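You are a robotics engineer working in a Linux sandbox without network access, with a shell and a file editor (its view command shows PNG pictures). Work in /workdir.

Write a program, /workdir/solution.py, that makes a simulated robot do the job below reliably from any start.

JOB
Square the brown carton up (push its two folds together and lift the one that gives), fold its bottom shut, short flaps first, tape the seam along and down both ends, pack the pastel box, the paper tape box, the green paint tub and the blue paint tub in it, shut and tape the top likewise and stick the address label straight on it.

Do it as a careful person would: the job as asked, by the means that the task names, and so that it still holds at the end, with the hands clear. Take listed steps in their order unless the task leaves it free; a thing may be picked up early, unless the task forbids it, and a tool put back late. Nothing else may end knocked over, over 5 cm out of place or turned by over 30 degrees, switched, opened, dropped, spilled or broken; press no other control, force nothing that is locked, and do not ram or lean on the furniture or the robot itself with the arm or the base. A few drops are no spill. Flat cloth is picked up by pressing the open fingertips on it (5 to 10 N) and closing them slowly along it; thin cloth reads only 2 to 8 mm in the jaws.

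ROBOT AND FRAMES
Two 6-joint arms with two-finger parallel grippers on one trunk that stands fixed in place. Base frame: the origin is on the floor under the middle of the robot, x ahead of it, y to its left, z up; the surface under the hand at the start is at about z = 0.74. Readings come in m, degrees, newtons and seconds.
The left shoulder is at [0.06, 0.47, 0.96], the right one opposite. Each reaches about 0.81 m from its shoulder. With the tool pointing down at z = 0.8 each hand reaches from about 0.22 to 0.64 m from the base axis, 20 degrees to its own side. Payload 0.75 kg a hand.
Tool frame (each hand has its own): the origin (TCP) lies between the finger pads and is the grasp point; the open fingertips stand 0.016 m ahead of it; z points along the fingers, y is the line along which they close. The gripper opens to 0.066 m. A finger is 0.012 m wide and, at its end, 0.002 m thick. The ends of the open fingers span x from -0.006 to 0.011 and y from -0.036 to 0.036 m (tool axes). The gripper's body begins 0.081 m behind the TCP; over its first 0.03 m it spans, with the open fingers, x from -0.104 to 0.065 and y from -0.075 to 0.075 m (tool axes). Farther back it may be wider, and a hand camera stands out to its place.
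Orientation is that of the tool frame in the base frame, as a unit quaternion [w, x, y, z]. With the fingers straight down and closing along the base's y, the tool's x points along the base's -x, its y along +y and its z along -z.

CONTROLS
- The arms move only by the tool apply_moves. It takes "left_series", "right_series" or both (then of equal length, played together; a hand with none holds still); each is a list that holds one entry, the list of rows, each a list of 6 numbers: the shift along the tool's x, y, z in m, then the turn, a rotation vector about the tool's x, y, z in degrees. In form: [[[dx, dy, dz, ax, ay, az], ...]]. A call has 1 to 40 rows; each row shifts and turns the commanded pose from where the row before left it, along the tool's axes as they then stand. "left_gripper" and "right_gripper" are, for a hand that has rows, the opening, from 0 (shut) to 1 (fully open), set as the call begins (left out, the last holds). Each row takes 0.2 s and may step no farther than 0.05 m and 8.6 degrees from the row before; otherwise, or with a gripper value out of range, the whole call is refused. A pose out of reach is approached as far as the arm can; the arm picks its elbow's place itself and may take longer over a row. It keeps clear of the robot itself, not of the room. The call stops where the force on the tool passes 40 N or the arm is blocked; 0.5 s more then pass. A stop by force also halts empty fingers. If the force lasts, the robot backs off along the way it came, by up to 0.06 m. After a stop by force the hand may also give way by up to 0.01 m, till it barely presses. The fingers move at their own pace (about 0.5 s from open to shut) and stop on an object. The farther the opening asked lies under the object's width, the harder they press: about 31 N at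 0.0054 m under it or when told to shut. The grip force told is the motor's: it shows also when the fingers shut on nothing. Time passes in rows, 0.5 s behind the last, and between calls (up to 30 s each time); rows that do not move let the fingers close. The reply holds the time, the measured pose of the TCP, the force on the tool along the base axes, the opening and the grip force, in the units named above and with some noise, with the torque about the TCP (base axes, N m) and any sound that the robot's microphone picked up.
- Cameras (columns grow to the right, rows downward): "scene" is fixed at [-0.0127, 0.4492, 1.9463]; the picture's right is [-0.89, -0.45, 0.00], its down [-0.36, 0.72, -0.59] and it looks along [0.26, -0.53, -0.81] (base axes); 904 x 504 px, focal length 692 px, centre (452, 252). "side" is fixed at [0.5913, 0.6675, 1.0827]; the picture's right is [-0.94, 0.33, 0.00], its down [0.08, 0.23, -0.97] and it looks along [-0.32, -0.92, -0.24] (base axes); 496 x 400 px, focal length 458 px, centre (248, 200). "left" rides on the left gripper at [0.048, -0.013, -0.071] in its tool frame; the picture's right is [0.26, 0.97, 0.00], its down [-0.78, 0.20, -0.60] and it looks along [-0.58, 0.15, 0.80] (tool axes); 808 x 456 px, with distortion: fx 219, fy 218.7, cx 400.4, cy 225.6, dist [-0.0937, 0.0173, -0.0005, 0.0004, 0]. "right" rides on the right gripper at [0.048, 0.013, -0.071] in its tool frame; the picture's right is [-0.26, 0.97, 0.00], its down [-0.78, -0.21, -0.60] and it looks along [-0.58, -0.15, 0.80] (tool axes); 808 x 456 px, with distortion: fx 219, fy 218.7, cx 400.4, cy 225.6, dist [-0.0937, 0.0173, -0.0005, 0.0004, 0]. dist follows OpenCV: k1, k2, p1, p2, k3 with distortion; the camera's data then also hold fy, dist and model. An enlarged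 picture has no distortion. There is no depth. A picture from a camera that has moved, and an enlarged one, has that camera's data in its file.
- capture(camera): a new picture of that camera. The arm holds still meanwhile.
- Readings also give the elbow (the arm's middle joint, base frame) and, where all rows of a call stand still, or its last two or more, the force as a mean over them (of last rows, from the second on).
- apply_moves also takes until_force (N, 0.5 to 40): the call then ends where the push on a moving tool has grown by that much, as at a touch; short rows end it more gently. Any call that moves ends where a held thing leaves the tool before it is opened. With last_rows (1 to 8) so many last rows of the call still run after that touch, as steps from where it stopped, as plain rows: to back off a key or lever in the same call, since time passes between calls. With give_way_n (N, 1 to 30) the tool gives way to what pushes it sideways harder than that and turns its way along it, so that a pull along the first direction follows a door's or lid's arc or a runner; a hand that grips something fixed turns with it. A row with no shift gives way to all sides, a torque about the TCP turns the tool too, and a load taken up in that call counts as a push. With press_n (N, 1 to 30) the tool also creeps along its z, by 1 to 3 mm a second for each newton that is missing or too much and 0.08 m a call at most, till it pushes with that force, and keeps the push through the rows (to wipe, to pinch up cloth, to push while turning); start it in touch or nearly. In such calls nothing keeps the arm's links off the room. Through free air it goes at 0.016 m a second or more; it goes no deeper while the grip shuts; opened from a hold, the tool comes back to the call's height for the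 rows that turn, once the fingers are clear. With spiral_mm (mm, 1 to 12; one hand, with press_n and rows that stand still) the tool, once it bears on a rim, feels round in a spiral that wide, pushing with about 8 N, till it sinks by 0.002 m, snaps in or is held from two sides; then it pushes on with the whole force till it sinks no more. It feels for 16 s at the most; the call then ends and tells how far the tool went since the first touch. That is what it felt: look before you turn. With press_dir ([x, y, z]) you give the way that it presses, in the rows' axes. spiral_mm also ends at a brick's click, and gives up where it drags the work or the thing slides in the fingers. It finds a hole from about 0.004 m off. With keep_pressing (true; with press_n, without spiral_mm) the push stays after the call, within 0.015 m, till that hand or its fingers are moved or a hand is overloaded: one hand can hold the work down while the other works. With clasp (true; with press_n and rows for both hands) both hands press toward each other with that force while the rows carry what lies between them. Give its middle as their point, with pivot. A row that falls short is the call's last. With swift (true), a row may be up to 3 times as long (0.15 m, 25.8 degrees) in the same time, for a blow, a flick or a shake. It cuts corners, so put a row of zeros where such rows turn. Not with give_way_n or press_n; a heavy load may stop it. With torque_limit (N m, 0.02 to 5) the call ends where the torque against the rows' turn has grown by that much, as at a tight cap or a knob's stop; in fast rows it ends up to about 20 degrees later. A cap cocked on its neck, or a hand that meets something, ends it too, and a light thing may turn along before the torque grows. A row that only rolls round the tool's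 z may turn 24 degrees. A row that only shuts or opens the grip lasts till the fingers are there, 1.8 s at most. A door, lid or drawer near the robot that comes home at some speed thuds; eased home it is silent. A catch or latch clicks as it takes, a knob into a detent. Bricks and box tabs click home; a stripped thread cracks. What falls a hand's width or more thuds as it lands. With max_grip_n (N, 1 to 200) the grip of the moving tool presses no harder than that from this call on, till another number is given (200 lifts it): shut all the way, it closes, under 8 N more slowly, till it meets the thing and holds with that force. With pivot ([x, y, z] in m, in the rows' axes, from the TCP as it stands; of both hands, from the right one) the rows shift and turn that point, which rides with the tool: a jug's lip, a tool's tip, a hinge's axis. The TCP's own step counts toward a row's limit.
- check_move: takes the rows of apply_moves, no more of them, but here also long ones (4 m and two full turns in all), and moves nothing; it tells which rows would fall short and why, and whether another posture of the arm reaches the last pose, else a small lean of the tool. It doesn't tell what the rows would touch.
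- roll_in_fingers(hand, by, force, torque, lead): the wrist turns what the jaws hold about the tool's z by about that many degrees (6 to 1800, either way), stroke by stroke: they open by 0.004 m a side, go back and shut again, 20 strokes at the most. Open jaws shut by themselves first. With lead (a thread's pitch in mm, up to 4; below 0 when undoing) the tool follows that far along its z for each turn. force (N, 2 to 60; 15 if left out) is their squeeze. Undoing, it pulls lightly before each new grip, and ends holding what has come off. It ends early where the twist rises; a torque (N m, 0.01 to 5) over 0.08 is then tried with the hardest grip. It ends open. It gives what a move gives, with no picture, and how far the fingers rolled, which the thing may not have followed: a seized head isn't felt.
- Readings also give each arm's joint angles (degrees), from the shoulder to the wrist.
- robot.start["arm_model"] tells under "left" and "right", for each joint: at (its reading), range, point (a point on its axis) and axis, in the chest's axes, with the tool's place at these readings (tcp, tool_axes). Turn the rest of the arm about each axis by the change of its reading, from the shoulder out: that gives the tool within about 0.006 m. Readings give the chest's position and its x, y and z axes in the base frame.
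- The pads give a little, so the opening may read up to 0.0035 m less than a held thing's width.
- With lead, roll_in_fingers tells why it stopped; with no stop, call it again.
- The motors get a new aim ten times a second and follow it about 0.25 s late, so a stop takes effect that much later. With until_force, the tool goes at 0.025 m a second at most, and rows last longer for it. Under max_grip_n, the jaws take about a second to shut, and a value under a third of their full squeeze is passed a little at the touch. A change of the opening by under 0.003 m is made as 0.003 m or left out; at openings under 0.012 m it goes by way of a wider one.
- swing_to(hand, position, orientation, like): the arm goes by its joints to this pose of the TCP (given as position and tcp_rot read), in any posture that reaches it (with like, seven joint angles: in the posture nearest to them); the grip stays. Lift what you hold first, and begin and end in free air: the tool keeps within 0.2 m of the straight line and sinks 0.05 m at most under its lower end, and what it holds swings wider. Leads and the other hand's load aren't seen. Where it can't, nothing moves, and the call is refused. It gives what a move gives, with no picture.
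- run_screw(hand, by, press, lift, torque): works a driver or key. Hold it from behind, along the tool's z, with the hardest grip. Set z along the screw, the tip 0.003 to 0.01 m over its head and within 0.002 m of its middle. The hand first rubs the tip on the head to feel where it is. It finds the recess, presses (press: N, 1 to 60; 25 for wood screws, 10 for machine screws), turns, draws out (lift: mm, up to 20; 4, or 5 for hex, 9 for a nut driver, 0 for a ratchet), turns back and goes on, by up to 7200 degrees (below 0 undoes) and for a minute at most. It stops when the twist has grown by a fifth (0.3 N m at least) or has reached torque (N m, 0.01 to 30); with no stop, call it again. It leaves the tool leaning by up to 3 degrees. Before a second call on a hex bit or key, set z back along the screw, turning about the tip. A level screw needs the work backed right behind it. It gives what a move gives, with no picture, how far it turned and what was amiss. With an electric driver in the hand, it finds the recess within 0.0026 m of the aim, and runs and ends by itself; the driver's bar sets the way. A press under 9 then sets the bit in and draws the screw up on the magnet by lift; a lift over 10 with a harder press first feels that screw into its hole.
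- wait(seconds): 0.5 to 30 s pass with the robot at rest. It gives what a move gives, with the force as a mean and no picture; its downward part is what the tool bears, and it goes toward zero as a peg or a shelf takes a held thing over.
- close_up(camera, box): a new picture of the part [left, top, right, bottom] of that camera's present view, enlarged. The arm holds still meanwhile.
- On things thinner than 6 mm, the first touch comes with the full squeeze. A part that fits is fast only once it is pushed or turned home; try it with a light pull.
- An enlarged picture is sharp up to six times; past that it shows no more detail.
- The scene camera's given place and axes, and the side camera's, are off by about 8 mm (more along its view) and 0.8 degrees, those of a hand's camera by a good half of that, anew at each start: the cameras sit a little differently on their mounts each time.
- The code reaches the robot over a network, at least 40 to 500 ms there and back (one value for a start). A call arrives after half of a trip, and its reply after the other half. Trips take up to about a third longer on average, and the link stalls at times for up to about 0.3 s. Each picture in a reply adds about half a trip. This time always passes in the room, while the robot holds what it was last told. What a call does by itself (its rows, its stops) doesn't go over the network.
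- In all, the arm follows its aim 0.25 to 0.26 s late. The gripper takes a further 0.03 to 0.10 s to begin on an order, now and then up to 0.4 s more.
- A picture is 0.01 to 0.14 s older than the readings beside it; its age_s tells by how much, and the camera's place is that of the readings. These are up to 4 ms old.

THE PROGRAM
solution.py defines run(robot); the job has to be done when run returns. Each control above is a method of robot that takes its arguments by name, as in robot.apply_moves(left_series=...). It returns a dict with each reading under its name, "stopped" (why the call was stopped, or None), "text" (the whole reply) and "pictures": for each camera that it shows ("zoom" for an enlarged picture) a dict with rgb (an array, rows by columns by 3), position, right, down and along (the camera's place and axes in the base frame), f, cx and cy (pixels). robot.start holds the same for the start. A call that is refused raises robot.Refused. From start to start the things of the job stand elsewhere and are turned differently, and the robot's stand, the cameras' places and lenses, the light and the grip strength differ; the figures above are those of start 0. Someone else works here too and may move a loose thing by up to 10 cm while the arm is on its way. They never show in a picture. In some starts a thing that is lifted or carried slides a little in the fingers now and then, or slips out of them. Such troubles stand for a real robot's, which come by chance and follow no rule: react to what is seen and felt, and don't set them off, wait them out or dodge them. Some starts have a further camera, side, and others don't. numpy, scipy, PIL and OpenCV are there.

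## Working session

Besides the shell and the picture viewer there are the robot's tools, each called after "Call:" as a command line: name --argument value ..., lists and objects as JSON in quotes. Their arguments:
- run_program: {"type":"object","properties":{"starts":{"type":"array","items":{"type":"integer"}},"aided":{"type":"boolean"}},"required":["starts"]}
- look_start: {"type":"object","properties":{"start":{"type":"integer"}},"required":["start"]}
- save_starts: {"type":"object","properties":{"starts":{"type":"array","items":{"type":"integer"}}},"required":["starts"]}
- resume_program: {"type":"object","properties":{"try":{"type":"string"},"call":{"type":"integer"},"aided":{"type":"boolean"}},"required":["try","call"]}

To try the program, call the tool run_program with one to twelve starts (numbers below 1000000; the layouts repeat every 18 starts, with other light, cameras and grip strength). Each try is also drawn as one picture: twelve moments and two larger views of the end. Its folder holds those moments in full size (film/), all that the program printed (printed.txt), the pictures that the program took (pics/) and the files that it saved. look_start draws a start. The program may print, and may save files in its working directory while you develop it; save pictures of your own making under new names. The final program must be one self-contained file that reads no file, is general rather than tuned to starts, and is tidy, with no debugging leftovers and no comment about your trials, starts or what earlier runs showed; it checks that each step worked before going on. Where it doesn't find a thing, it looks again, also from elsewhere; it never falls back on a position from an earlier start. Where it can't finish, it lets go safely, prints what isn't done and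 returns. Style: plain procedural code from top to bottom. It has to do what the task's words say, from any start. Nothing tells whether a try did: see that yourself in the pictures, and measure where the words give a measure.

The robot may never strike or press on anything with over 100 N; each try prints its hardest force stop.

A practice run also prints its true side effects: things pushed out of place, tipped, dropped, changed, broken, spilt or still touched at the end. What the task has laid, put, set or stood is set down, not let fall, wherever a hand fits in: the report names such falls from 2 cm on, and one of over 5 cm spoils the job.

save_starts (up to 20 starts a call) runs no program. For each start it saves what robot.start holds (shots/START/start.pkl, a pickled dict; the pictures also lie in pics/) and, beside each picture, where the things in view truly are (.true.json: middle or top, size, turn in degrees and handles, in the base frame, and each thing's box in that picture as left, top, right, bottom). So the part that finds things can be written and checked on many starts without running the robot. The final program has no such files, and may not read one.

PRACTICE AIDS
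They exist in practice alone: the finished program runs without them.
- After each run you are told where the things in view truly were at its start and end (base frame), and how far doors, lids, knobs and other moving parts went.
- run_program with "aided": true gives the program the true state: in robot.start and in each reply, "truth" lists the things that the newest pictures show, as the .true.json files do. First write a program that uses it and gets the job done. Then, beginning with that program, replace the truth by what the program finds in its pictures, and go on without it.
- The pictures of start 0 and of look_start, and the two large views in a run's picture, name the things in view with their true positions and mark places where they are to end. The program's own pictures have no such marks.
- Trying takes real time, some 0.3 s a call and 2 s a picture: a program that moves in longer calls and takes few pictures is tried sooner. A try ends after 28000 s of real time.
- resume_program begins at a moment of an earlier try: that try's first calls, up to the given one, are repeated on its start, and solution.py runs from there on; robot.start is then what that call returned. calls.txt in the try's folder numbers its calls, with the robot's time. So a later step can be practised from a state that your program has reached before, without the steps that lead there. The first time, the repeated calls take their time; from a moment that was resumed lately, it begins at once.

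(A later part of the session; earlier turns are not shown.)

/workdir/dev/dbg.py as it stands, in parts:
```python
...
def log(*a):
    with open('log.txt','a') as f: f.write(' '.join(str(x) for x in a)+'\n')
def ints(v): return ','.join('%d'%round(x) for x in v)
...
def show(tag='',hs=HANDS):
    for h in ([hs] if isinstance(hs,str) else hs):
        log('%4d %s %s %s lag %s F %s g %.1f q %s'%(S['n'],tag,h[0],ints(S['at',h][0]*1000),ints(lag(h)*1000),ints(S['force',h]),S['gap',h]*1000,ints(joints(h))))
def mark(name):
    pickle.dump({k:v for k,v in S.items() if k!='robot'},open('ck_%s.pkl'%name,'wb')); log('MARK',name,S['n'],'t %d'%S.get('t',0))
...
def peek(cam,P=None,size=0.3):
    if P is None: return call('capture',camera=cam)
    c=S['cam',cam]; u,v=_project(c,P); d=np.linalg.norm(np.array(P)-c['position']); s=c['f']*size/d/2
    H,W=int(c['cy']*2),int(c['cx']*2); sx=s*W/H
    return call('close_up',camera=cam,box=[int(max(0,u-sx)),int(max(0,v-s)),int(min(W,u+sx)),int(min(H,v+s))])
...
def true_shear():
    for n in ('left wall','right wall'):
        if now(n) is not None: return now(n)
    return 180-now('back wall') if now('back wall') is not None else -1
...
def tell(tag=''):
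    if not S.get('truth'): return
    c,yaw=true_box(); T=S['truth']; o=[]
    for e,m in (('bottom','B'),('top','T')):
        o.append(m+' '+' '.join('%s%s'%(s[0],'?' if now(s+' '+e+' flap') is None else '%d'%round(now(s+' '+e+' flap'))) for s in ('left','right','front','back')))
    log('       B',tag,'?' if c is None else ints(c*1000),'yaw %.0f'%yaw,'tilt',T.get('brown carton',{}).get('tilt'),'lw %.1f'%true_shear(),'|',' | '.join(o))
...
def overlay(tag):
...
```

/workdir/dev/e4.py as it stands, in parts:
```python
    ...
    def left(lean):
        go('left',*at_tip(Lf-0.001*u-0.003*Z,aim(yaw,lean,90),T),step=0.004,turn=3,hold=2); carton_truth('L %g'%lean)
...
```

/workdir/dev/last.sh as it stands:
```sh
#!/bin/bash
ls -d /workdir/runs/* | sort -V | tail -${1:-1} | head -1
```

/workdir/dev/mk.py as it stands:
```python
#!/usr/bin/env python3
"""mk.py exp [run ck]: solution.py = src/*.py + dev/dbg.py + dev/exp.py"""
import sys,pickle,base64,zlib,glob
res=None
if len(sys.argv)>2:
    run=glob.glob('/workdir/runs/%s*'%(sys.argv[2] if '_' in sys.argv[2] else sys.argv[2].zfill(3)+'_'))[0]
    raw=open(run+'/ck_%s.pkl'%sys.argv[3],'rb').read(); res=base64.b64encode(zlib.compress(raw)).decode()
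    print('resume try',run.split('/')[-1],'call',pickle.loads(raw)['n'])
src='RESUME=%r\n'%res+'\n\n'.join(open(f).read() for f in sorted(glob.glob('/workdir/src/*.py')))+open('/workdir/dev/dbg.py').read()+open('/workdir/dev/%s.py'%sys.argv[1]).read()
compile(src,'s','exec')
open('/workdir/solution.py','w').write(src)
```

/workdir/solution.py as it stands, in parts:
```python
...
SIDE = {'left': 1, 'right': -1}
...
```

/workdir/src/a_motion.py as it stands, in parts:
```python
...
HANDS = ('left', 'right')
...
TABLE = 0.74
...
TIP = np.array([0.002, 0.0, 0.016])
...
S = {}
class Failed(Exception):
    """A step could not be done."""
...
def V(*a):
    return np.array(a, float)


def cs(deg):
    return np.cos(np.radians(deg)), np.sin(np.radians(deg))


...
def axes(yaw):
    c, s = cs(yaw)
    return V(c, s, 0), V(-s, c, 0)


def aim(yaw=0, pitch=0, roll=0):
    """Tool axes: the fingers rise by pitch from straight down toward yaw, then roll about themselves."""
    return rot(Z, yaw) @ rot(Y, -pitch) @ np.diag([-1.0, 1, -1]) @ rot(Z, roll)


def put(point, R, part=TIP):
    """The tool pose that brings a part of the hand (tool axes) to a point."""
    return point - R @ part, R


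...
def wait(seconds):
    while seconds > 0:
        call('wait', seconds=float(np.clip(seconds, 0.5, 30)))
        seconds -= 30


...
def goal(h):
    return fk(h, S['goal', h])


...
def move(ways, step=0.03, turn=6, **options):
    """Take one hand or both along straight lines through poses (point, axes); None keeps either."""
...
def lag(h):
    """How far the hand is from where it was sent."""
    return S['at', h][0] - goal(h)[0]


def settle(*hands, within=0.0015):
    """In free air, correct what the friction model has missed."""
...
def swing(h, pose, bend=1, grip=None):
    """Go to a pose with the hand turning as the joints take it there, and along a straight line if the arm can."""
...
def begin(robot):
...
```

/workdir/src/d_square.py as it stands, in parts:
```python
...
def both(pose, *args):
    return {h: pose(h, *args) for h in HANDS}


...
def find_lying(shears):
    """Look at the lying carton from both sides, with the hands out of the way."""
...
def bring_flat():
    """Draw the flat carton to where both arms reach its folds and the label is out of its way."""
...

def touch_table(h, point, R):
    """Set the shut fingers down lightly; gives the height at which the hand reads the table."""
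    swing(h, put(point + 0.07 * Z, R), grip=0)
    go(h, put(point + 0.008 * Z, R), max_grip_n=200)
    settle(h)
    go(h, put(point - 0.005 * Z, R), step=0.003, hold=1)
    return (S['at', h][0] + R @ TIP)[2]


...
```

```bash
cd /workdir; for r in runs/074*; do echo "== $r"; grep -v "match.*\(tub\|box\)" $r/log.txt; done
```

```text
== runs/074_start11
  33   match flat carton 0.45 458,-214,-95 err 5,11,-1
cal 0.98 -2,-7
  42   match address label 0.27 474,38,-90 err 1,-5,-3
  49 grasp right green paint tub 0.74 [[-0.708, -0.702, -0.074], [-0.706, 0.705, 0.074], [0.0, 0.105, -0.995]] -> False
  63 grasp right green paint tub 0.74 [[-0.994, -0.109, 0.0], [-0.109, 0.994, 0.0], [0.0, 0.0, -1.0]] -> True
  81 grasp left blue paint tub 0.74 [[-0.44, 0.898, 0.0], [0.898, 0.44, 0.0], [0.0, 0.0, -1.0]] -> True
 101 pull_clear right paper tape box [[0.242, -0.965, 0.101], [-0.97, -0.241, 0.025], [0.0, -0.105, -0.995]] -> None
 112 pull_clear left paper tape box [[-0.144, 0.969, 0.201], [0.856, 0.224, -0.467], [-0.497, 0.105, -0.861]] -> None
 122 grasp left paper tape box 0.74 [[-0.259, 0.966, 0.0], [0.966, 0.259, 0.0], [0.0, 0.0, -1.0]] -> True
 141 grasp right pastel box 0.74 [[-0.99, -0.139, 0.0], [-0.139, 0.99, 0.0], [0.0, 0.0, -1.0]] -> True
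       T pastel box 19,41,843 yaw 90.0 tilt 0 [0.833, 0.853]
       T paper tape box 99,39,848 yaw 90.0 tilt 0 [0.833, 0.863]
       T green paint tub 19,-64,853 yaw 156.0 tilt 0 [0.833, 0.874]
       T blue paint tub 98,-72,853 yaw 158.0 tilt 0 [0.833, 0.874]
MARK a 149 t 315
 154   match flat carton 0.66 452,-232,-95 err -1,-7,-1
 154   fit 0.97 451,-232 -95.0 2.1
 171   match flat carton 0.58 332,-166,-90 err -2,-7,0
 171   fit 0.90 334,-163 -91.2 1.7
true [0.334, -0.159, 0.742] -90.0
MARK b 171 t 364
 175 touch l 325,-48,755 lag 1,-3,8 F -3,5,4 g 0.0 q 55,47,89,75,24,-36
low 0.7429340932398547
 182 touch r 315,-427,755 lag -1,0,4 F -6,-6,24 g 0.0 q 0,17,142,31,24,-28
level 0.7391021145122888
 183 near l 325,-50,758 lag 1,-2,3 F 0,1,0 g 0.0 q 55,47,89,72,24,-34
 183 near r 315,-408,757 lag -1,1,-1 F 0,1,-3 g 0.0 q 5,16,141,31,24,-23
       B  334,-227,746 yaw -90 tilt 0 lw 2.0 | B l0 r? f0 b0 | T l0 r0 f0 b0
 184 pressed l 333,-44,757 lag 10,4,3 F 2,11,7 g 0.0 q 54,47,89,72,24,-34
 184 pressed r 313,-400,782 lag -3,10,23 F -4,-24,-8 g 0.0 q 8,11,141,22,29,-10
       B  338,-220,758 yaw -92 tilt 4 lw 2.0 | B l0 r? f0 b0 | T l0 r0 f0 b0
 185 relaxed l 333,-45,758 lag 10,3,3 F 4,7,3 g 0.0 q 54,47,89,72,24,-34
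 185 relaxed r 314,-400,782 lag 0,-1,0 F -1,-3,2 g 0.0 q 8,11,141,22,29,-11
       B  338,-220,758 yaw -92 tilt 4 lw 2.0 | B l0 r? f0 b0 | T l0 r0 f0 b0
END call 186 t 394
== runs/074_start12
  35   match flat carton 0.52 362,-160,-110 err -3,2,0
cal 0.90 8,1
  44   match address label 0.28 534,86,-96 err 9,3,1
  55 grasp left green paint tub 0.74 [[-0.688, 0.726, 0.0], [0.726, 0.688, 0.0], [0.0, 0.0, -1.0]] -> True
  76 grasp left blue paint tub 0.74 [[0.921, 0.301, -0.247], [0.291, -0.954, -0.078], [-0.259, 0.0, -0.966]] -> True
  96 pull_clear right paper tape box [[-0.326, -0.94, -0.099], [-0.946, 0.324, 0.034], [-0.0, 0.105, -0.995]] -> None
 111 grasp right paper tape box 0.74 [[-0.309, -0.946, -0.099], [-0.951, 0.307, 0.032], [-0.0, 0.105, -0.995]] -> True
 130 grasp left pastel box 0.74 [[-0.326, 0.946, 0.0], [0.946, 0.326, 0.0], [0.0, 0.0, -1.0]] -> True
       T pastel box 12,42,843 yaw -91.0 tilt 0 [0.833, 0.853]
       T paper tape box 98,37,848 yaw 90.0 tilt 0 [0.833, 0.863]
       T green paint tub 12,-69,853 yaw 107.0 tilt 0 [0.833, 0.874]
       T blue paint tub 91,-68,853 yaw -123.0 tilt 0 [0.833, 0.874]
MARK a 138 t 334
 143   match flat carton 0.56 374,-160,-110 err 9,2,0
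 143   fit 0.69 373,-161 -110.1 2.2
 158   match flat carton 0.58 344,-142,-95 err 6,-4,2
 158   fit 0.78 345,-137 -97.0 2.3
 173   match flat carton 0.59 332,-136,-90 err 5,-4,3
 173   fit 0.77 335,-132 -92.3 2.0
       T blue tape gun 391,-483,769 yaw -11.0 tilt 0 [0.74, 0.798]
true [0.327, -0.132, 0.742] -93.0
MARK b 173 t 418
 176 touch l 328,-15,755 lag 2,-2,8 F -3,4,2 g 0.0 q 52,44,96,81,26,-47
low 0.7426617506318685
 181 >> apply_moves stopped in row 6 (right hand): the force on the tool passed its limit at 51 N (the readings are from
 184 touch r 311,-395,758 lag 0,0,0 F -1,3,0 g 0.0 q 8,16,142,32,23,-20
level 0.7422730038722285
 185 near l 327,-19,757 lag 0,0,1 F -3,3,0 g 0.0 q 53,44,95,78,26,-44
 185 near r 312,-377,763 lag 0,0,1 F 2,1,-4 g 0.0 q 12,15,141,31,23,-14
       B  324,-202,746 yaw -93 tilt 0 lw 2.0 | B l0 r? f0 b0 | T l0 r0 f0 b0
 186 pressed l 337,-12,757 lag 10,7,1 F 3,12,7 g 0.0 q 51,44,95,79,26,-45
 186 pressed r 308,-366,784 lag -4,12,22 F -2,-26,-10 g 0.0 q 15,11,140,23,29,-1
       B  327,-193,756 yaw -95 tilt 4 lw 2.0 | B l0 r? f0 b0 | T l0 r0 f0 b0
 187 relaxed l 336,-13,757 lag 9,6,1 F 4,7,2 g 0.0 q 51,44,95,79,26,-45
 187 relaxed r 308,-367,784 lag 0,-2,1 F 0,-4,-2 g 0.0 q 15,11,140,22,29,-1
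       B  327,-194,757 yaw -95 tilt 4 lw 2.0 | B l0 r? f0 b0 | T l0 r0 f0 b0
END call 188 t 451
```

```bash
cd /workdir; cat > dev/p4.py <<'E'
LL,LR,ZL,ZR=40,30,0.003,0.009
@guarded
def run(robot):
    begin(robot); x,y,yaw=S['seen','flat carton']; u,v=axes(yaw); c=V(x,y,TABLE)-0.015*v
    R=dict(left=aim(yaw,LL,-90),right=aim(yaw+180,LR,90))
    def edge(h,out,up=0):
        s=SIDE[h]; P=c+(-0.1-out if s>0 else 0.24+out)*u+((ZL if s>0 else ZR)+up)*Z
        return put(P,R[h],TIP+0.002*Y*np.sign(R[h][:,1]@u*s))
    for h in HANDS: swing(h,edge(h,0.012,0.07),grip=0)
    move(both(edge,0.012,0.008),max_grip_n=200); move(both(edge,0.008),step=0.004); settle(*HANDS,within=0.0008); show('near')
    move(both(edge,-0.001),step=0.003); show('touch'); tell()
    for F in (8,11,14,17,20,23,26,29):
        for h in HANDS: S['push',h]=F*u*SIDE[h]
        move(dict(left=edge('left',0),right=edge('right',0,0.008*(F>8))),step=0.003,hold=2)
        log(F,ints(lag('left')*1000),ints(S['force','left']),'|',ints(lag('right')*1000),ints(S['force','right']),'shear',true_shear(),'tilt',S['truth']['brown carton']['tilt'])
        if true_shear()>6: break
    peek('scene',c,0.4)
E
python3 dev/mk.py p4 074_start11 b
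```

```text
resume try 074_start11 call 171
```

Call:
resume_program --try "074_start11" --call 171 --aided true

```text
start 11: the program ran to its end; ended at 400 s after 22 calls; force stops 3, the hardest at 42 N; side effects: kit carton back is still touched; kit carton left is still touched; kit paint green is still touched; kit paint blue is still touched; kit pastels is still touched; kit tapes is still touched; picture: runs/075_start11/film.png
truly, at the start (base frame, m): brown carton middle [0.453, -0.225, 0.742], turned -94.0 degrees; pastel box middle [0.289, -0.065, 0.75], turned 9.0 degrees; brown carton inside top [0.409, -0.222, 0.813], turned -94.0 degrees; paper tape box middle [0.395, 0.02, 0.755], turned 105.0 degrees; green paint tub middle [0.228, -0.177, 0.76], turned 74.0 degrees; blue paint tub middle [0.276, 0.027, 0.76], turned -175.0 degrees; address label middle [0.473, 0.043, 0.815], turned -87.0 degrees; brown carton back wall middle [0.443, -0.365, 0.751], turned to 178.0 degrees (shut 90.0, open 0.0); brown carton back bottom flap middle [0.357, -0.359, 0.751], turned to 0.0 degrees (shut 90.0, open 0.0); brown carton back top flap middle [0.529, -0.371, 0.751], turned to 0.0 degrees (shut 90.0, open 0.0); brown carton left wall middle [0.455, -0.195, 0.748], turned to 2.0 degrees (shut 90.0, open 0.0); brown carton front bottom flap middle [0.367, -0.219, 0.742], turned to 0.0 degrees (shut 90.0, open 0.0); brown carton left bottom flap middle [0.373, -0.189, 0.748], turned to 0.0 degrees (shut 90.0, open 0.0); brown carton front top flap middle [0.539, -0.231, 0.742], turned to 0.0 degrees (shut 90.0, open 0.0); brown carton left top flap middle [0.537, -0.201, 0.748], turned to 0.0 degrees (shut 90.0, open 0.0); green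 brush pen cap middle [0.217, 0.19, 0.768], turned -90.0 degrees
truly, at the end (base frame, m): brown carton middle [0.31, -0.175, 0.744], turned -86.0 degrees; pastel box middle [0.019, 0.041, 0.843], turned 90.0 degrees; brown carton inside top [0.264, -0.178, 0.815], turned -86.0 degrees; paper tape box middle [0.099, 0.039, 0.848], turned 90.0 degrees; green paint tub middle [0.019, -0.064, 0.853], turned 156.0 degrees; blue paint tub middle [0.098, -0.072, 0.853], turned 158.0 degrees; address label middle [0.473, 0.043, 0.815], turned -87.0 degrees; brown carton left wall middle [0.308, -0.145, 0.753], turned to 4.3 degrees (shut 90.0, open 0.0); brown carton right wall middle [0.322, -0.345, 0.749], turned to 4.3 degrees (shut 90.0, open 0.0); brown carton right bottom flap middle [0.24, -0.35, 0.747], turned to 0.7 degrees (shut 90.0, open 0.0); brown carton back wall middle [0.32, -0.314, 0.758], turned to 175.7 degrees (shut 90.0, open 0.0); brown carton left bottom flap middle [0.226, -0.15, 0.752], turned to -0.4 degrees (shut 90.0, open 0.0); brown carton left top flap middle [0.39, -0.139, 0.755], turned to 0.0 degrees (shut 90.0, open 0.0); brown carton right top flap middle [0.404, -0.339, 0.75], turned to -0.0 degrees (shut 90.0, open 0.0); brown carton back bottom flap middle [0.233, -0.32, 0.756], turned to -0.2 degrees (shut 90.0, open 0.0); brown carton front bottom flap middle [0.224, -0.181, 0.743], turned to 0.9 degrees (shut 90.0, open 0.0)
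truly, parts that move: brown carton back wall turns from 90 (shut) to 0 (open) degrees: 178 at the start, 174.4 to 178 on the way, 175.7 at the end; brown carton back bottom flap turns from 90 (shut) to 0 (open) degrees: 0 at the start, -0.2 to 0 on the way, -0.2 at the end; brown carton back top flap turns from 90 (shut) to 0 (open) degrees: 0 at the start, 0 to 0 on the way, 0 at the end; brown carton left wall turns from 90 (shut) to 0 (open) degrees: 2 at the start, 2 to 5.6 on the way, 4.3 at the end; brown carton front bottom flap turns from 90 (shut) to 0 (open) degrees: 0 at the start, 0 to 0.9 on the way, 0.9 at the end; brown carton left bottom flap turns from 90 (shut) to 0 (open) degrees: 0 at the start, -0.4 to 0 on the way, -0.4 at the end; brown carton front top flap turns from 90 (shut) to 0 (open) degrees: 0 at the start, 0 to 0 on the way, 0 at the end; brown carton left top flap turns from 90 (shut) to 0 (open) degrees: 0 at the start, 0 to 0 on the way, 0 at the end
```

```bash
cd /workdir; cat $(dev/last.sh)/log.txt
```

```text
 177 near l 324,-44,754 lag 1,0,0 F -2,4,-1 g 0.0 q 55,47,89,66,24,-4
 177 near r 316,-421,762 lag 0,0,0 F 2,1,-2 g 0.0 q -11,21,140,54,38,-59
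 178 touch l 325,-52,754 lag 1,0,0 F 2,0,-2 g 0.0 q 56,48,87,64,25,-1
 178 touch r 316,-413,763 lag 0,-1,1 F 0,-2,-2 g 0.0 q -9,20,141,55,37,-58
       B  334,-229,746 yaw -90 tilt 0 lw 2.0 | B l0 r? f0 b0 | T l0 r? f0 b0
8 -1,1,2 -5,17,1 | -2,2,1 -3,-9,-1 shear 2.0 tilt 0
11 -2,0,2 -3,21,2 | -2,3,1 2,-16,-1 shear 5.4 tilt 0
14 -1,0,2 -1,23,3 | -2,2,1 -3,-19,0 shear 5.4 tilt 0
17 -1,0,2 -1,28,3 | -2,2,1 -1,-22,-1 shear 5.6 tilt 0
20 -1,0,2 -5,37,4 | -3,2,1 0,-29,-3 shear 5.6 tilt 0
23 -2,-1,2 0,36,3 | -3,2,1 1,-34,-3 shear 5.6 tilt 0
 185 >> apply_moves stopped in row 3 (left hand): the force on the tool passed its limit at 40 N (the readings are from 
26 -12,-7,2 -1,35,0 | -3,2,1 -3,-39,-4 shear 5.4 tilt 0
 189 >> apply_moves stopped in row 2 (right hand): the force on the tool passed its limit at 40 N (the readings are from
 192 >> swing_to stopped (right hand): the force on the tool passed its limit at 42 N (the readings are from after th
29 -16,-10,3 3,-3,-1 | -1,0,0 0,-1,1 shear 4.4 tilt 1
END call 193 t 399
```

```bash
cd /workdir; python3 - <<'E'
s=open('src/d_square.py').read()
a=s.index('def touch_table(')
s=s[:a]+'''def at_fold(h, c, yaw, shear, out=0.0, up=0.0):
    """The edge of the shut fingertips in the crease of a fold. Past square the carton rises on its left."""
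    u, tilt = axes(yaw)[0], np.clip(0.7 * (shear - 90), 0, 30)
    if h == 'left':
        (co, si), length, R = cs(180 - tilt), 0.2, aim(yaw, 40 + 1.5 * tilt, -90)
    else:
        (co, si), length, R = cs(shear - tilt), 0.14, aim(yaw + 180, 30 + 0.3 * shear, 90)
    fold = c + (0.1 + length * co - SIDE[h] * out) * u + (0.0036 + length * si - 0.0005 * SIDE[h] + up) * Z
    return put(fold, R, TIP + 0.002 * Y * np.sign(R[2, 1]))


def push_folds(c, yaw, shear, attempt):
    """Push the two folds together and lift the right one, on past square, since the card springs back."""
    u = axes(yaw)[0]
    up = {'left': (0, 0, 0.001, -0.001)[attempt % 4], 'right': (0, 0.0015, 0, -0.0015)[attempt % 4]}
    pose = lambda h, angle, out=0.0, above=0.0: at_fold(h, c, yaw, angle, out, above + up[h])
    arc = lambda angles: {h: [pose(h, angle) for angle in angles] for h in HANDS}
    for h in HANDS:
        swing(h, pose(h, shear, 0.025, 0.08), grip=0)
    move(both(pose, shear, 0.015, 0.008), max_grip_n=200)
    move(both(pose, shear, 0.008), step=0.004)
    settle(*HANDS, within=0.0008)
    move(both(pose, shear, -0.001), step=0.003)
    opened = True
    if shear < 12:
        for force, angle in ((9, 2), (14, 2), (14, 7), (9, 14), (2, 25), (0, 35)):
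            for h in HANDS:
                S['push', h] = force * (1 + 0.1 * attempt) * SIDE[h] * u
            move(both(pose, angle), step=0.004, hold=1); log(force,angle,ints(lag('left')*1000),ints(S['force','left']),'|',ints(lag('right')*1000),ints(S['force','right']),'shear',true_shear(),'tilt',S['truth']['brown carton']['tilt'])
        opened = (lag('right') - lag('left')) @ u < 0.008
        shear = 35
    if opened:
        for L in (np.arange(shear + 5, 90, 8),(95,103,111),(119,126,133)):
            move(arc(L), step=0.008); show('arc %d'%L[-1]); tell()
        peek('scene',c+0.07*Z,0.35)
        wait(35); tell()
        move(arc([126, 119, 111, 103, 96, 90, 83, 76]), step=0.008); tell('back')
    else:
        move(arc([25, 14, 2]), step=0.005)
    move({h: [(goal(h)[0] - 0.03 * SIDE[h] * u + 0.005 * Z, None), (goal(h)[0] - 0.06 * SIDE[h] * u + 0.08 * Z, None)] for h in HANDS}, step=0.012)


def square_up():
    c, yaw = bring_flat()
    shear = 2
    for attempt in range(6):
        push_folds(c, yaw, shear, attempt)
        c, yaw, shear = find_lying([84, 2, 20, 50])
        if shear > 79:
            return c, yaw, shear
    raise Failed('the carton did not stay square')
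'''
open('src/d_square.py','w').write(s)
E
cat > dev/p5.py <<'E'
@guarded
def run(robot):
    begin(robot); x,y,yaw=S['seen','flat carton']; c=V(x,y,TABLE)
    push_folds(c,yaw,2,0); tell('free')
    c,yaw,shear=find_lying([84,2,20,50]); overlay('tube'); tell(); t=S['truth']['brown carton']; log('true',t['centre'],t['yaw']); S['tube']=c,yaw,shear; mark('c')
E
python3 dev/mk.py p5 074_start11 b
```

```text
resume try 074_start11 call 171
```

Call:
resume_program --try "074_start11" --call 171 --aided true

```text
start 11: the program ran to its end; ended at 464 s after 29 calls; force stops 0; side effects: kit paint green is still touched; kit paint blue is still touched; kit pastels is still touched; kit tapes is still touched; picture: runs/076_start11/film.png
truly, at the start (base frame, m): brown carton middle [0.453, -0.225, 0.742], turned -94.0 degrees; pastel box middle [0.289, -0.065, 0.75], turned 9.0 degrees; brown carton inside top [0.409, -0.222, 0.813], turned -94.0 degrees; paper tape box middle [0.395, 0.02, 0.755], turned 105.0 degrees; green paint tub middle [0.228, -0.177, 0.76], turned 74.0 degrees; blue paint tub middle [0.276, 0.027, 0.76], turned -175.0 degrees; address label middle [0.473, 0.043, 0.815], turned -87.0 degrees; brown carton back wall middle [0.443, -0.365, 0.751], turned to 178.0 degrees (shut 90.0, open 0.0); brown carton back bottom flap middle [0.357, -0.359, 0.751], turned to 0.0 degrees (shut 90.0, open 0.0); brown carton back top flap middle [0.529, -0.371, 0.751], turned to 0.0 degrees (shut 90.0, open 0.0); brown carton left wall middle [0.455, -0.195, 0.748], turned to 2.0 degrees (shut 90.0, open 0.0); brown carton front bottom flap middle [0.367, -0.219, 0.742], turned to 0.0 degrees (shut 90.0, open 0.0); brown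 carton left bottom flap middle [0.373, -0.189, 0.748], turned to 0.0 degrees (shut 90.0, open 0.0); brown carton front top flap middle [0.539, -0.231, 0.742], turned to 0.0 degrees (shut 90.0, open 0.0); brown carton left top flap middle [0.537, -0.201, 0.748], turned to 0.0 degrees (shut 90.0, open 0.0); green brush pen cap middle [0.217, 0.19, 0.768], turned -90.0 degrees
truly, at the end (base frame, m): brown carton middle [0.334, -0.161, 0.742], turned -90.0 degrees; pastel box middle [0.019, 0.041, 0.843], turned 90.0 degrees; brown carton inside top [0.29, -0.161, 0.813], turned -90.0 degrees; paper tape box middle [0.099, 0.039, 0.848], turned 90.0 degrees; green paint tub middle [0.019, -0.064, 0.853], turned 156.0 degrees; blue paint tub middle [0.098, -0.072, 0.853], turned 158.0 degrees; address label middle [0.473, 0.043, 0.815], turned -87.0 degrees; brown carton left bottom flap middle [0.252, -0.076, 0.812], turned to 0.0 degrees (shut 90.0, open 0.0); brown carton back bottom flap middle [0.248, -0.193, 0.882], turned to 0.0 degrees (shut 90.0, open 0.0); brown carton left wall middle [0.334, -0.076, 0.812], turned to 76.6 degrees (shut 90.0, open 0.0); brown carton right bottom flap middle [0.252, -0.279, 0.811], turned to -0.0 degrees (shut 90.0, open 0.0); brown carton back wall middle [0.334, -0.194, 0.882], turned to 103.4 degrees (shut 90.0, open 0.0); brown carton right wall middle [0.334, -0.279, 0.811], turned to 76.6 degrees (shut 90.0, open 0.0); brown carton left top flap middle [0.417, -0.076, 0.812], turned to 0.0 degrees (shut 90.0, open 0.0); brown carton back top flap middle [0.421, -0.194, 0.882], turned to 0.0 degrees (shut 90.0, open 0.0); brown carton right top flap middle [0.417, -0.279, 0.811], turned to -0.0 degrees (shut 90.0,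 open 0.0)
truly, parts that move: brown carton back wall turns from 90 (shut) to 0 (open) degrees: 178 at the start, 45.7 to 178 on the way, 103.4 at the end; brown carton back bottom flap turns from 90 (shut) to 0 (open) degrees: 0 at the start, 0 to 0 on the way, 0 at the end; brown carton back top flap turns from 90 (shut) to 0 (open) degrees: 0 at the start, 0 to 0 on the way, 0 at the end; brown carton left wall turns from 90 (shut) to 0 (open) degrees: 2 at the start, 2 to 134.3 on the way, 76.6 at the end; brown carton front bottom flap turns from 90 (shut) to 0 (open) degrees: 0 at the start, 0 to 0 on the way, 0 at the end; brown carton left bottom flap turns from 90 (shut) to 0 (open) degrees: 0 at the start, 0 to 0 on the way, 0 at the end; brown carton front top flap turns from 90 (shut) to 0 (open) degrees: 0 at the start, 0 to 0 on the way, 0 at the end; brown carton left top flap turns from 90 (shut) to 0 (open) degrees: 0 at the start, 0 to 0 on the way, 0 at the end
```

```bash
cd /workdir; cat $(dev/last.sh)/log.txt
```

```text
9 2 0,-1,2 0,13,2 | -1,1,1 1,-13,-1 shear 2.3 tilt 0
14 2 0,-1,2 -1,22,3 | -1,1,1 -1,-19,-2 shear 2.3 tilt 0
14 7 0,-1,2 -2,23,2 | -1,1,2 2,-23,1 shear 7.9 tilt 0
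9 14 0,-1,2 5,9,0 | 1,1,2 4,-15,2 shear 14.6 tilt 0
2 25 0,0,1 3,1,0 | 2,-5,0 2,-10,3 shear 11.1 tilt 5
0 35 2,2,0 3,3,0 | 3,-5,1 1,-6,2 shear 25.5 tilt 4
 187 arc 88 l 340,-49,754 lag 1,2,0 F 2,1,-2 g 0.0 q 54,49,85,62,26,1
 187 arc 88 r 334,-282,893 lag 0,0,1 F 1,-1,0 g 0.0 q 5,8,137,73,60,-49
       B  335,-160,814 yaw -91 tilt 1 lw 88.5 | B l0 r? f0 b0 | T l0 r0 f0 b0
 188 arc 111 l 339,-53,795 lag 1,2,-5 F 0,1,-2 g 0.0 q 51,46,95,112,37,-48
 188 arc 111 r 335,-263,890 lag 1,0,1 F 6,-2,0 g 0.0 q 6,13,138,82,63,-57
       B  335,-153,836 yaw -90 tilt 14 lw 110.4 | B l0 r? f0 b0 | T l0 r0 f0 b0
 189 arc 133 l 339,-72,840 lag 1,2,-3 F 0,4,-2 g 0.0 q 51,51,94,131,58,-64
 189 arc 133 r 335,-247,885 lag 0,0,1 F 3,0,-2 g 0.0 q 7,18,138,89,68,-64
       B  334,-156,860 yaw -90 tilt 29 lw 133.6 | B l0 r? f0 b0 | T l0 r0 f0 b0
       B  334,-156,860 yaw -90 tilt 30 lw 134.3 | B l0 r0 f? b0 | T l0 r0 f0 b0
       B back 334,-177,812 yaw -90 tilt 0 lw 77.0 | B l0 r0 f? b0 | T l0 r0 f0 b0
       B free 334,-178,812 yaw -90 tilt 0 lw 76.6 | B l0 r0 f? b0 | T l0 r0 f? b0
 200   fit 0.52 334,-167 -91.2 78.1
 200   fit 0.38 335,-164 -91.0 -1.6
 200   fit 0.39 335,-164 -91.0 -1.2
 200   fit 0.52 334,-167 -91.2 78.1
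       B  334,-178,812 yaw -90 tilt 0 lw 76.6 | B l0 r0 f? b0 | T l0 r0 f? b0
true [0.334, -0.161, 0.742] -90.0
MARK c 200 t 464
END call 200 t 464
```

```bash
cd /workdir && ls . src dev && wc -l src/*.py && cat src/a_motion.py
```

```text
.:
dev
pics
runs
shots
solution.py
src
start0

dev:
b.py
c1.py
cal.py
cal2.pkl
cal2.py
cal3.py
cal4.py
cal5.py
calfit.py
camerr.py
data.py
dbg.py
design.py
e1.py
e10.py
e11.py
e12.py
e13.py
e14.py
e15.py
e16.py
e17.py
e18.py
e19.py
e2.py
e20.py
e21.py
e22.py
e23.py
e24.py
e25.py
e26.py
e27.py
e28.py
e3.py
e4.py
e5.py
e6.py
e7.py
e8.py
e9.py
f1.py
f2.py
f3.py
f4.py
g1.py
g1b.py
g2.py
g3.py
g4.py
g5.py
h1.py
h2.py
kin.py
kin1.py
last.sh
lay.py
lay2.py
lays.py
lib0.py
m.py
mk.py
p1.py
p2.py
p3.py
p4.py
p5.py
plan1.py
plan2.py
t1.py
t10.py
t11.py
t2.py
t3.py
t4.py
t5.py
t6.py
t7.py
t8.py
t9.py
tools.py
vis0.py
z.sh

src:
a_motion.py
b_vision.py
c_goods.py
d_square.py
  300 src/a_motion.py
  287 src/b_vision.py
  217 src/c_goods.py
   97 src/d_square.py
  901 total
from itertools import product

import numpy as np
import cv2
from scipy.ndimage import map_coordinates
from scipy.optimize import least_squares
from scipy.spatial.transform import Rotation

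HANDS = ('left', 'right')
X, Y, Z = np.eye(3)
TABLE = 0.74
OPEN = 0.066
TIP = np.array([0.002, 0.0, 0.016])
LIMITS = np.array([[-175, 175], [-104, 70], [2, 178], [-175, 175], [-105, 126], [-175, 175]], float)
GIVE = np.array([0.57, 0.22, 0.22, 0.9, 0.9, 0.0])
WRIST_TO_TOOL = np.array([[0, 0, 1], [0, 1, 0], [-1, 0, 0.0]])
S = {}


class Failed(Exception):
    """A step could not be done."""


# ---------------------------------------------------------------- geometry

def V(*a):
    return np.array(a, float)


def cs(deg):
    return np.cos(np.radians(deg)), np.sin(np.radians(deg))


def wrap(deg, period=360):
    return (deg + period / 2) % period - period / 2


def rot(axis, deg):
    c, s = cs(deg)
    x, y, z = axis
    return c * np.eye(3) + s * np.array([[0, -z, y], [z, 0, -x], [-y, x, 0]]) + (1 - c) * np.outer(axis, axis)


def turn_of(R):
    return np.degrees(Rotation.from_matrix(R).as_rotvec())


def turned(vector):
    return Rotation.from_rotvec(np.radians(vector)).as_matrix()


def heading(d):
    return np.degrees(np.arctan2(d[1], d[0]))


def axes(yaw):
    c, s = cs(yaw)
    return V(c, s, 0), V(-s, c, 0)


def aim(yaw=0, pitch=0, roll=0):
    """Tool axes: the fingers rise by pitch from straight down toward yaw, then roll about themselves."""
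    return rot(Z, yaw) @ rot(Y, -pitch) @ np.diag([-1.0, 1, -1]) @ rot(Z, roll)


def put(point, R, part=TIP):
    """The tool pose that brings a part of the hand (tool axes) to a point."""
    return point - R @ part, R


# -------------------------------------------------------------- kinematics

def shoulder(h):
    return V(0.06, 0.47 if h == 'left' else -0.47, 0.96)


def chain(h, q):
    """Elbow, wrist, TCP and tool axes at these joint angles."""
    s = -1 if h == 'left' else 1
    R = rot(Z, s * q[0]) @ rot(Y, q[1])
    elbow = shoulder(h) + R @ V(0.06, 0, 0.3)
    R = R @ rot(Y, q[2] - 90)
    wrist = elbow + 0.3 * R[:, 0]
    R = R @ rot(X, s * q[3]) @ rot(Y, q[4]) @ rot(X, s * q[5])
    return elbow, wrist, wrist + 0.2 * R[:, 0], R @ WRIST_TO_TOOL


def fk(h, q):
    return chain(h, q)[2:]


def ik(h, p, R, bend=1):
    """Joint angles for a pose, the wrist bent down (1) or up (-1); None where the arm can't take it."""
    s = -1 if h == 'left' else 1
    w = p - 0.2 * R[:, 2] - shoulder(h)
    a, b, d = np.hypot(0.06, 0.3), 0.3, np.linalg.norm(w)
    if not 0.05 < d < a + b - 0.003:
        return None
    rise = np.degrees(np.arcsin(w[2] / d) + np.arccos((a * a + d * d - b * b) / (2 * a * d)))
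    q2 = np.degrees(np.arctan2(0.3, 0.06)) - rise
    q3 = 270 - np.degrees(np.arccos((a * a + b * b - d * d) / (2 * a * b))) - rise - q2
    M = (rot(Z, heading(w)) @ rot(Y, q2 + q3 - 90)).T @ R @ WRIST_TO_TOOL.T
    q4 = np.degrees(np.arctan2(bend * M[1, 0], -bend * M[2, 0]))
    q6 = np.degrees(np.arctan2(bend * M[0, 1], bend * M[0, 2]))
    q = V(s * heading(w), q2, q3, s * q4, bend * np.degrees(np.arccos(np.clip(M[0, 0], -1, 1))), s * q6)
    read = q - S['offset', h]
    return q if (read > LIMITS[:, 0] + 1).all() and (read < LIMITS[:, 1] - 1).all() else None


def play(h, q):
    """Middle and half width of the band in which sag and friction let each joint rest off its command."""
    elbow, wrist, tcp, R = chain(h, q)
    s = -1 if h == 'left' else 1
    out, side = axes(heading(wrist - shoulder(h)))
    parts = [(0.75, (elbow + wrist) / 2), (0.75, wrist + 0.085 * R[:, 2])]
    g3 = 9.81 * sum(m * (p - elbow) @ out for m, p in parts)
    g2 = 9.81 * sum(m * (p - shoulder(h)) @ out for m, p in parts + [(0.4, elbow)])
    forearm = (wrist - elbow) / 0.3
    hinges = [(s * Z, shoulder(h)), (side, shoulder(h)), (side, elbow), (s * forearm, wrist),
              (rot(forearm, s * q[3]) @ side, wrist), (s * R[:, 2], wrist)]
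    force = -S['push', h] - 9.81 * S['load', h] * Z
    torque = np.array([axis @ np.cross(tcp - p, force) for axis, p in hinges])
    middle = V(0, 0.13 + 0.19 * g2, 0.175 * g3 - 0.07, 0, 0, 0) + GIVE * torque
    half = V(0.18, 0.58 + 0.08 * abs(g2 + torque[1]), 0.23 + 0.075 * abs(g3 + torque[2]), 0.2, 0.25, 0.2)
    return middle + S['trim', h], half


# ------------------------------------------------------------------ motion

def take(reply):
    """Keep the readings of a reply, with the joints' offsets put right."""
    for h in HANDS:
        if h + '_position' in reply:
            q = np.delete(np.array(reply[h + '_joint angles'], float), 2)
            p, R = fk(h, q + S['offset', h])
            S['read', h] = q
            S['at', h] = p + reply[h + '_position'] - fk(h, q)[0], R
            S['gap', h] = reply[h + '_finger_gap']
            S['force', h] = np.array(reply.get(h + '_mean force', reply[h + '_wrist_force']))
    for line in reply.get('text', '').split('\n'):
        if line.startswith('heard:'):
            S['heard'] += line[6:].replace(',', ' ').split()
    return reply


def call(name, **args):
    return take(getattr(S['robot'], name)(**args))


def wait(seconds):
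    while seconds > 0:
        call('wait', seconds=float(np.clip(seconds, 0.5, 30)))
        seconds -= 30


def joints(h):
    return S['read', h] + S['offset', h]


def goal(h):
    return fk(h, S['goal', h])


def swing_joints(h, q):
    """An absolute move by the joints; it also makes the controller's command known again."""
    order = q - S['offset', h] - play(h, q)[0]
    p, R = fk(h, order)
    x, y, z, w = Rotation.from_matrix(R).as_quat()
    reply = call('swing_to', hand=h, position=p.tolist(), orientation=[w, x, y, z], like=np.insert(order, 2, 0).tolist())
    S['goal', h], S['order', h] = q, order
    if reply['stopped']:
        S['goal', h], S['order', h] = joints(h), S['read', h]
    return reply


def relax(*hands):
    """Command the hands to where they are."""
    for h in hands:
        swing_joints(h, joints(h))


def send(orders, grip={}, **options):
    """Play lists of commanded joint angles, equally long, for one hand or both."""
    poses = {h: [fk(h, q) for q in [S['order', h]] + o] for h, o in orders.items()}
    rows = {h: [] for h in orders}
    for k in range(len(next(iter(orders.values())))):
        steps = {h: (p[k], p[k + 1][0] - p[k][0], turn_of(p[k][1].T @ p[k + 1][1])) for h, p in poses.items()}
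        n = int(max(max(np.linalg.norm(d) / 0.049, np.linalg.norm(t) / 8.5) for _, d, t in steps.values())) + 1
        for h, ((_, R), d, t) in steps.items():
            rows[h] += [np.r_[(R @ turned(t * i / n)).T @ d / n, t / n].tolist() for i in range(n)]
    count = len(next(iter(rows.values())))
    size = -(-count // -(-count // 40))
    for first in range(0, count, size):
        args = {h + '_series': [r[first:first + size]] for h, r in rows.items()}
        args.update({h + '_gripper': float(np.clip(g / OPEN, 0, 1)) for h, g in grip.items()})
        reply = call('apply_moves', **args, **options)
        if not reply['stopped'] and 'out of reach' in reply['text']:
            reply['stopped'] = 'out of reach'
        if reply['stopped']:
            wait(0.5)
            relax(*(HANDS if 'now the measured one' in reply['text'] else orders))
            return reply['stopped']
    for h, o in orders.items():
        S['order', h] = o[-1]
    return None


def drive(paths, grip={}, hold=0, **options):
    """Follow lists of true joint angles, taking up the friction on the way and letting go of it at the end."""
    orders = {}
    for h, path in paths.items():
        last, side, orders[h] = S['goal', h], np.zeros(6), []
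        for q in path:
            middle, half = play(h, q)
            side = np.where(np.abs(q - last) > 0.01, np.sign(q - last), side)
            orders[h].append(q - S['offset', h] - middle + side * half)
            last = q
        orders[h] += [orders[h][-1]] * 2 + [last - S['offset', h] - middle] * (1 + hold)
        S['goal', h] = last
    return send(orders, grip, **options)


def move(ways, step=0.03, turn=6, **options):
    """Take one hand or both along straight lines through poses (point, axes); None keeps either."""
    ways = {h: w if isinstance(w, list) else [w] for h, w in ways.items()}
    paths = {h: [] for h in ways}
    now = {h: goal(h) for h in ways}
    for k in range(max(map(len, ways.values()))):
        legs = {}
        for h, way in ways.items():
            p, R = way[min(k, len(way) - 1)]
            p, R = now[h][0] if p is None else p, now[h][1] if R is None else R
            legs[h] = now[h], p - now[h][0], turn_of(now[h][1].T @ R)
            now[h] = p, R
        n = int(max(max(np.linalg.norm(d) / step, np.linalg.norm(t) / turn) for _, d, t in legs.values()) - 1e-6) + 1
        for h, ((p, R), d, t) in legs.items():
            for i in range(1, n + 1):
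                q = ik(h, p + d * i / n, R @ turned(t * i / n), np.sign(S['goal', h][4]))
                if q is None or np.abs(q - (paths[h] or [S['goal', h]])[-1]).max() > 60:
                    raise Failed('the %s arm has no way to %s' % (h, np.round(p + d, 3)))
                paths[h].append(q)
    return drive(paths, **options)


def go(h, *way, grip=None, **options):
    return move({h: list(way) or [(None, None)]}, grip={} if grip is None else {h: grip}, **options)


def shift(h, d, **options):
    return go(h, (goal(h)[0] + d, None), **options)


def lag(h):
    """How far the hand is from where it was sent."""
    return S['at', h][0] - goal(h)[0]


def settle(*hands, within=0.0015):
    """In free air, correct what the friction model has missed."""
    for _ in range(4):
        off = [h for h in hands if np.linalg.norm(lag(h)) > within]
        if not off:
            return
        paths = {h: [S['goal', h]] for h in off}
        for h in off:
            S['trim', h] = np.clip(S['trim', h] + 0.5 * (joints(h) - S['goal', h]), -1.5, 1.5)
            S['goal', h] = joints(h)
        drive(paths)


def swing(h, pose, bend=1, grip=None):
    """Go to a pose with the hand turning as the joints take it there, and along a straight line if the arm can."""
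    q, start = ik(h, *pose, bend), S['goal', h]
    if q is None:
        raise Failed('the %s arm cannot reach %s' % (h, np.round(pose[0], 3)))
    if q[4] * start[4] <= 0:
        stopped = swing_joints(h, q)['stopped']
        return stopped or (None if grip is None else go(h, grip=grip))
    here = goal(h)[0]
    n = int(max(np.linalg.norm(pose[0] - here) / 0.035, np.abs(q - start).max() / 7)) + 1
    path = [start]
    for t in np.arange(1, n + 1) / n:
        plain = start + (q - start) * t
        p, R = fk(h, plain)
        for share in (1, 0.75, 0.5, 0.25, 0):
            step = ik(h, p + share * (here + (pose[0] - here) * t - p), R, bend)
            if step is not None and np.abs(step - path[-1]).max() < 25:
                break
        path.append(plain if step is None else step)
    return drive({h: path[1:]}, {} if grip is None else {h: grip})


def begin(robot):
    S.clear()
    S.update(robot=robot, heard=[])
    for h in HANDS:
        S['offset', h], S['trim', h] = np.zeros((2, 6))
        S['load', h], S['push', h] = 0.0, np.zeros(3)
    take(robot.start)
    relax(*HANDS)
```

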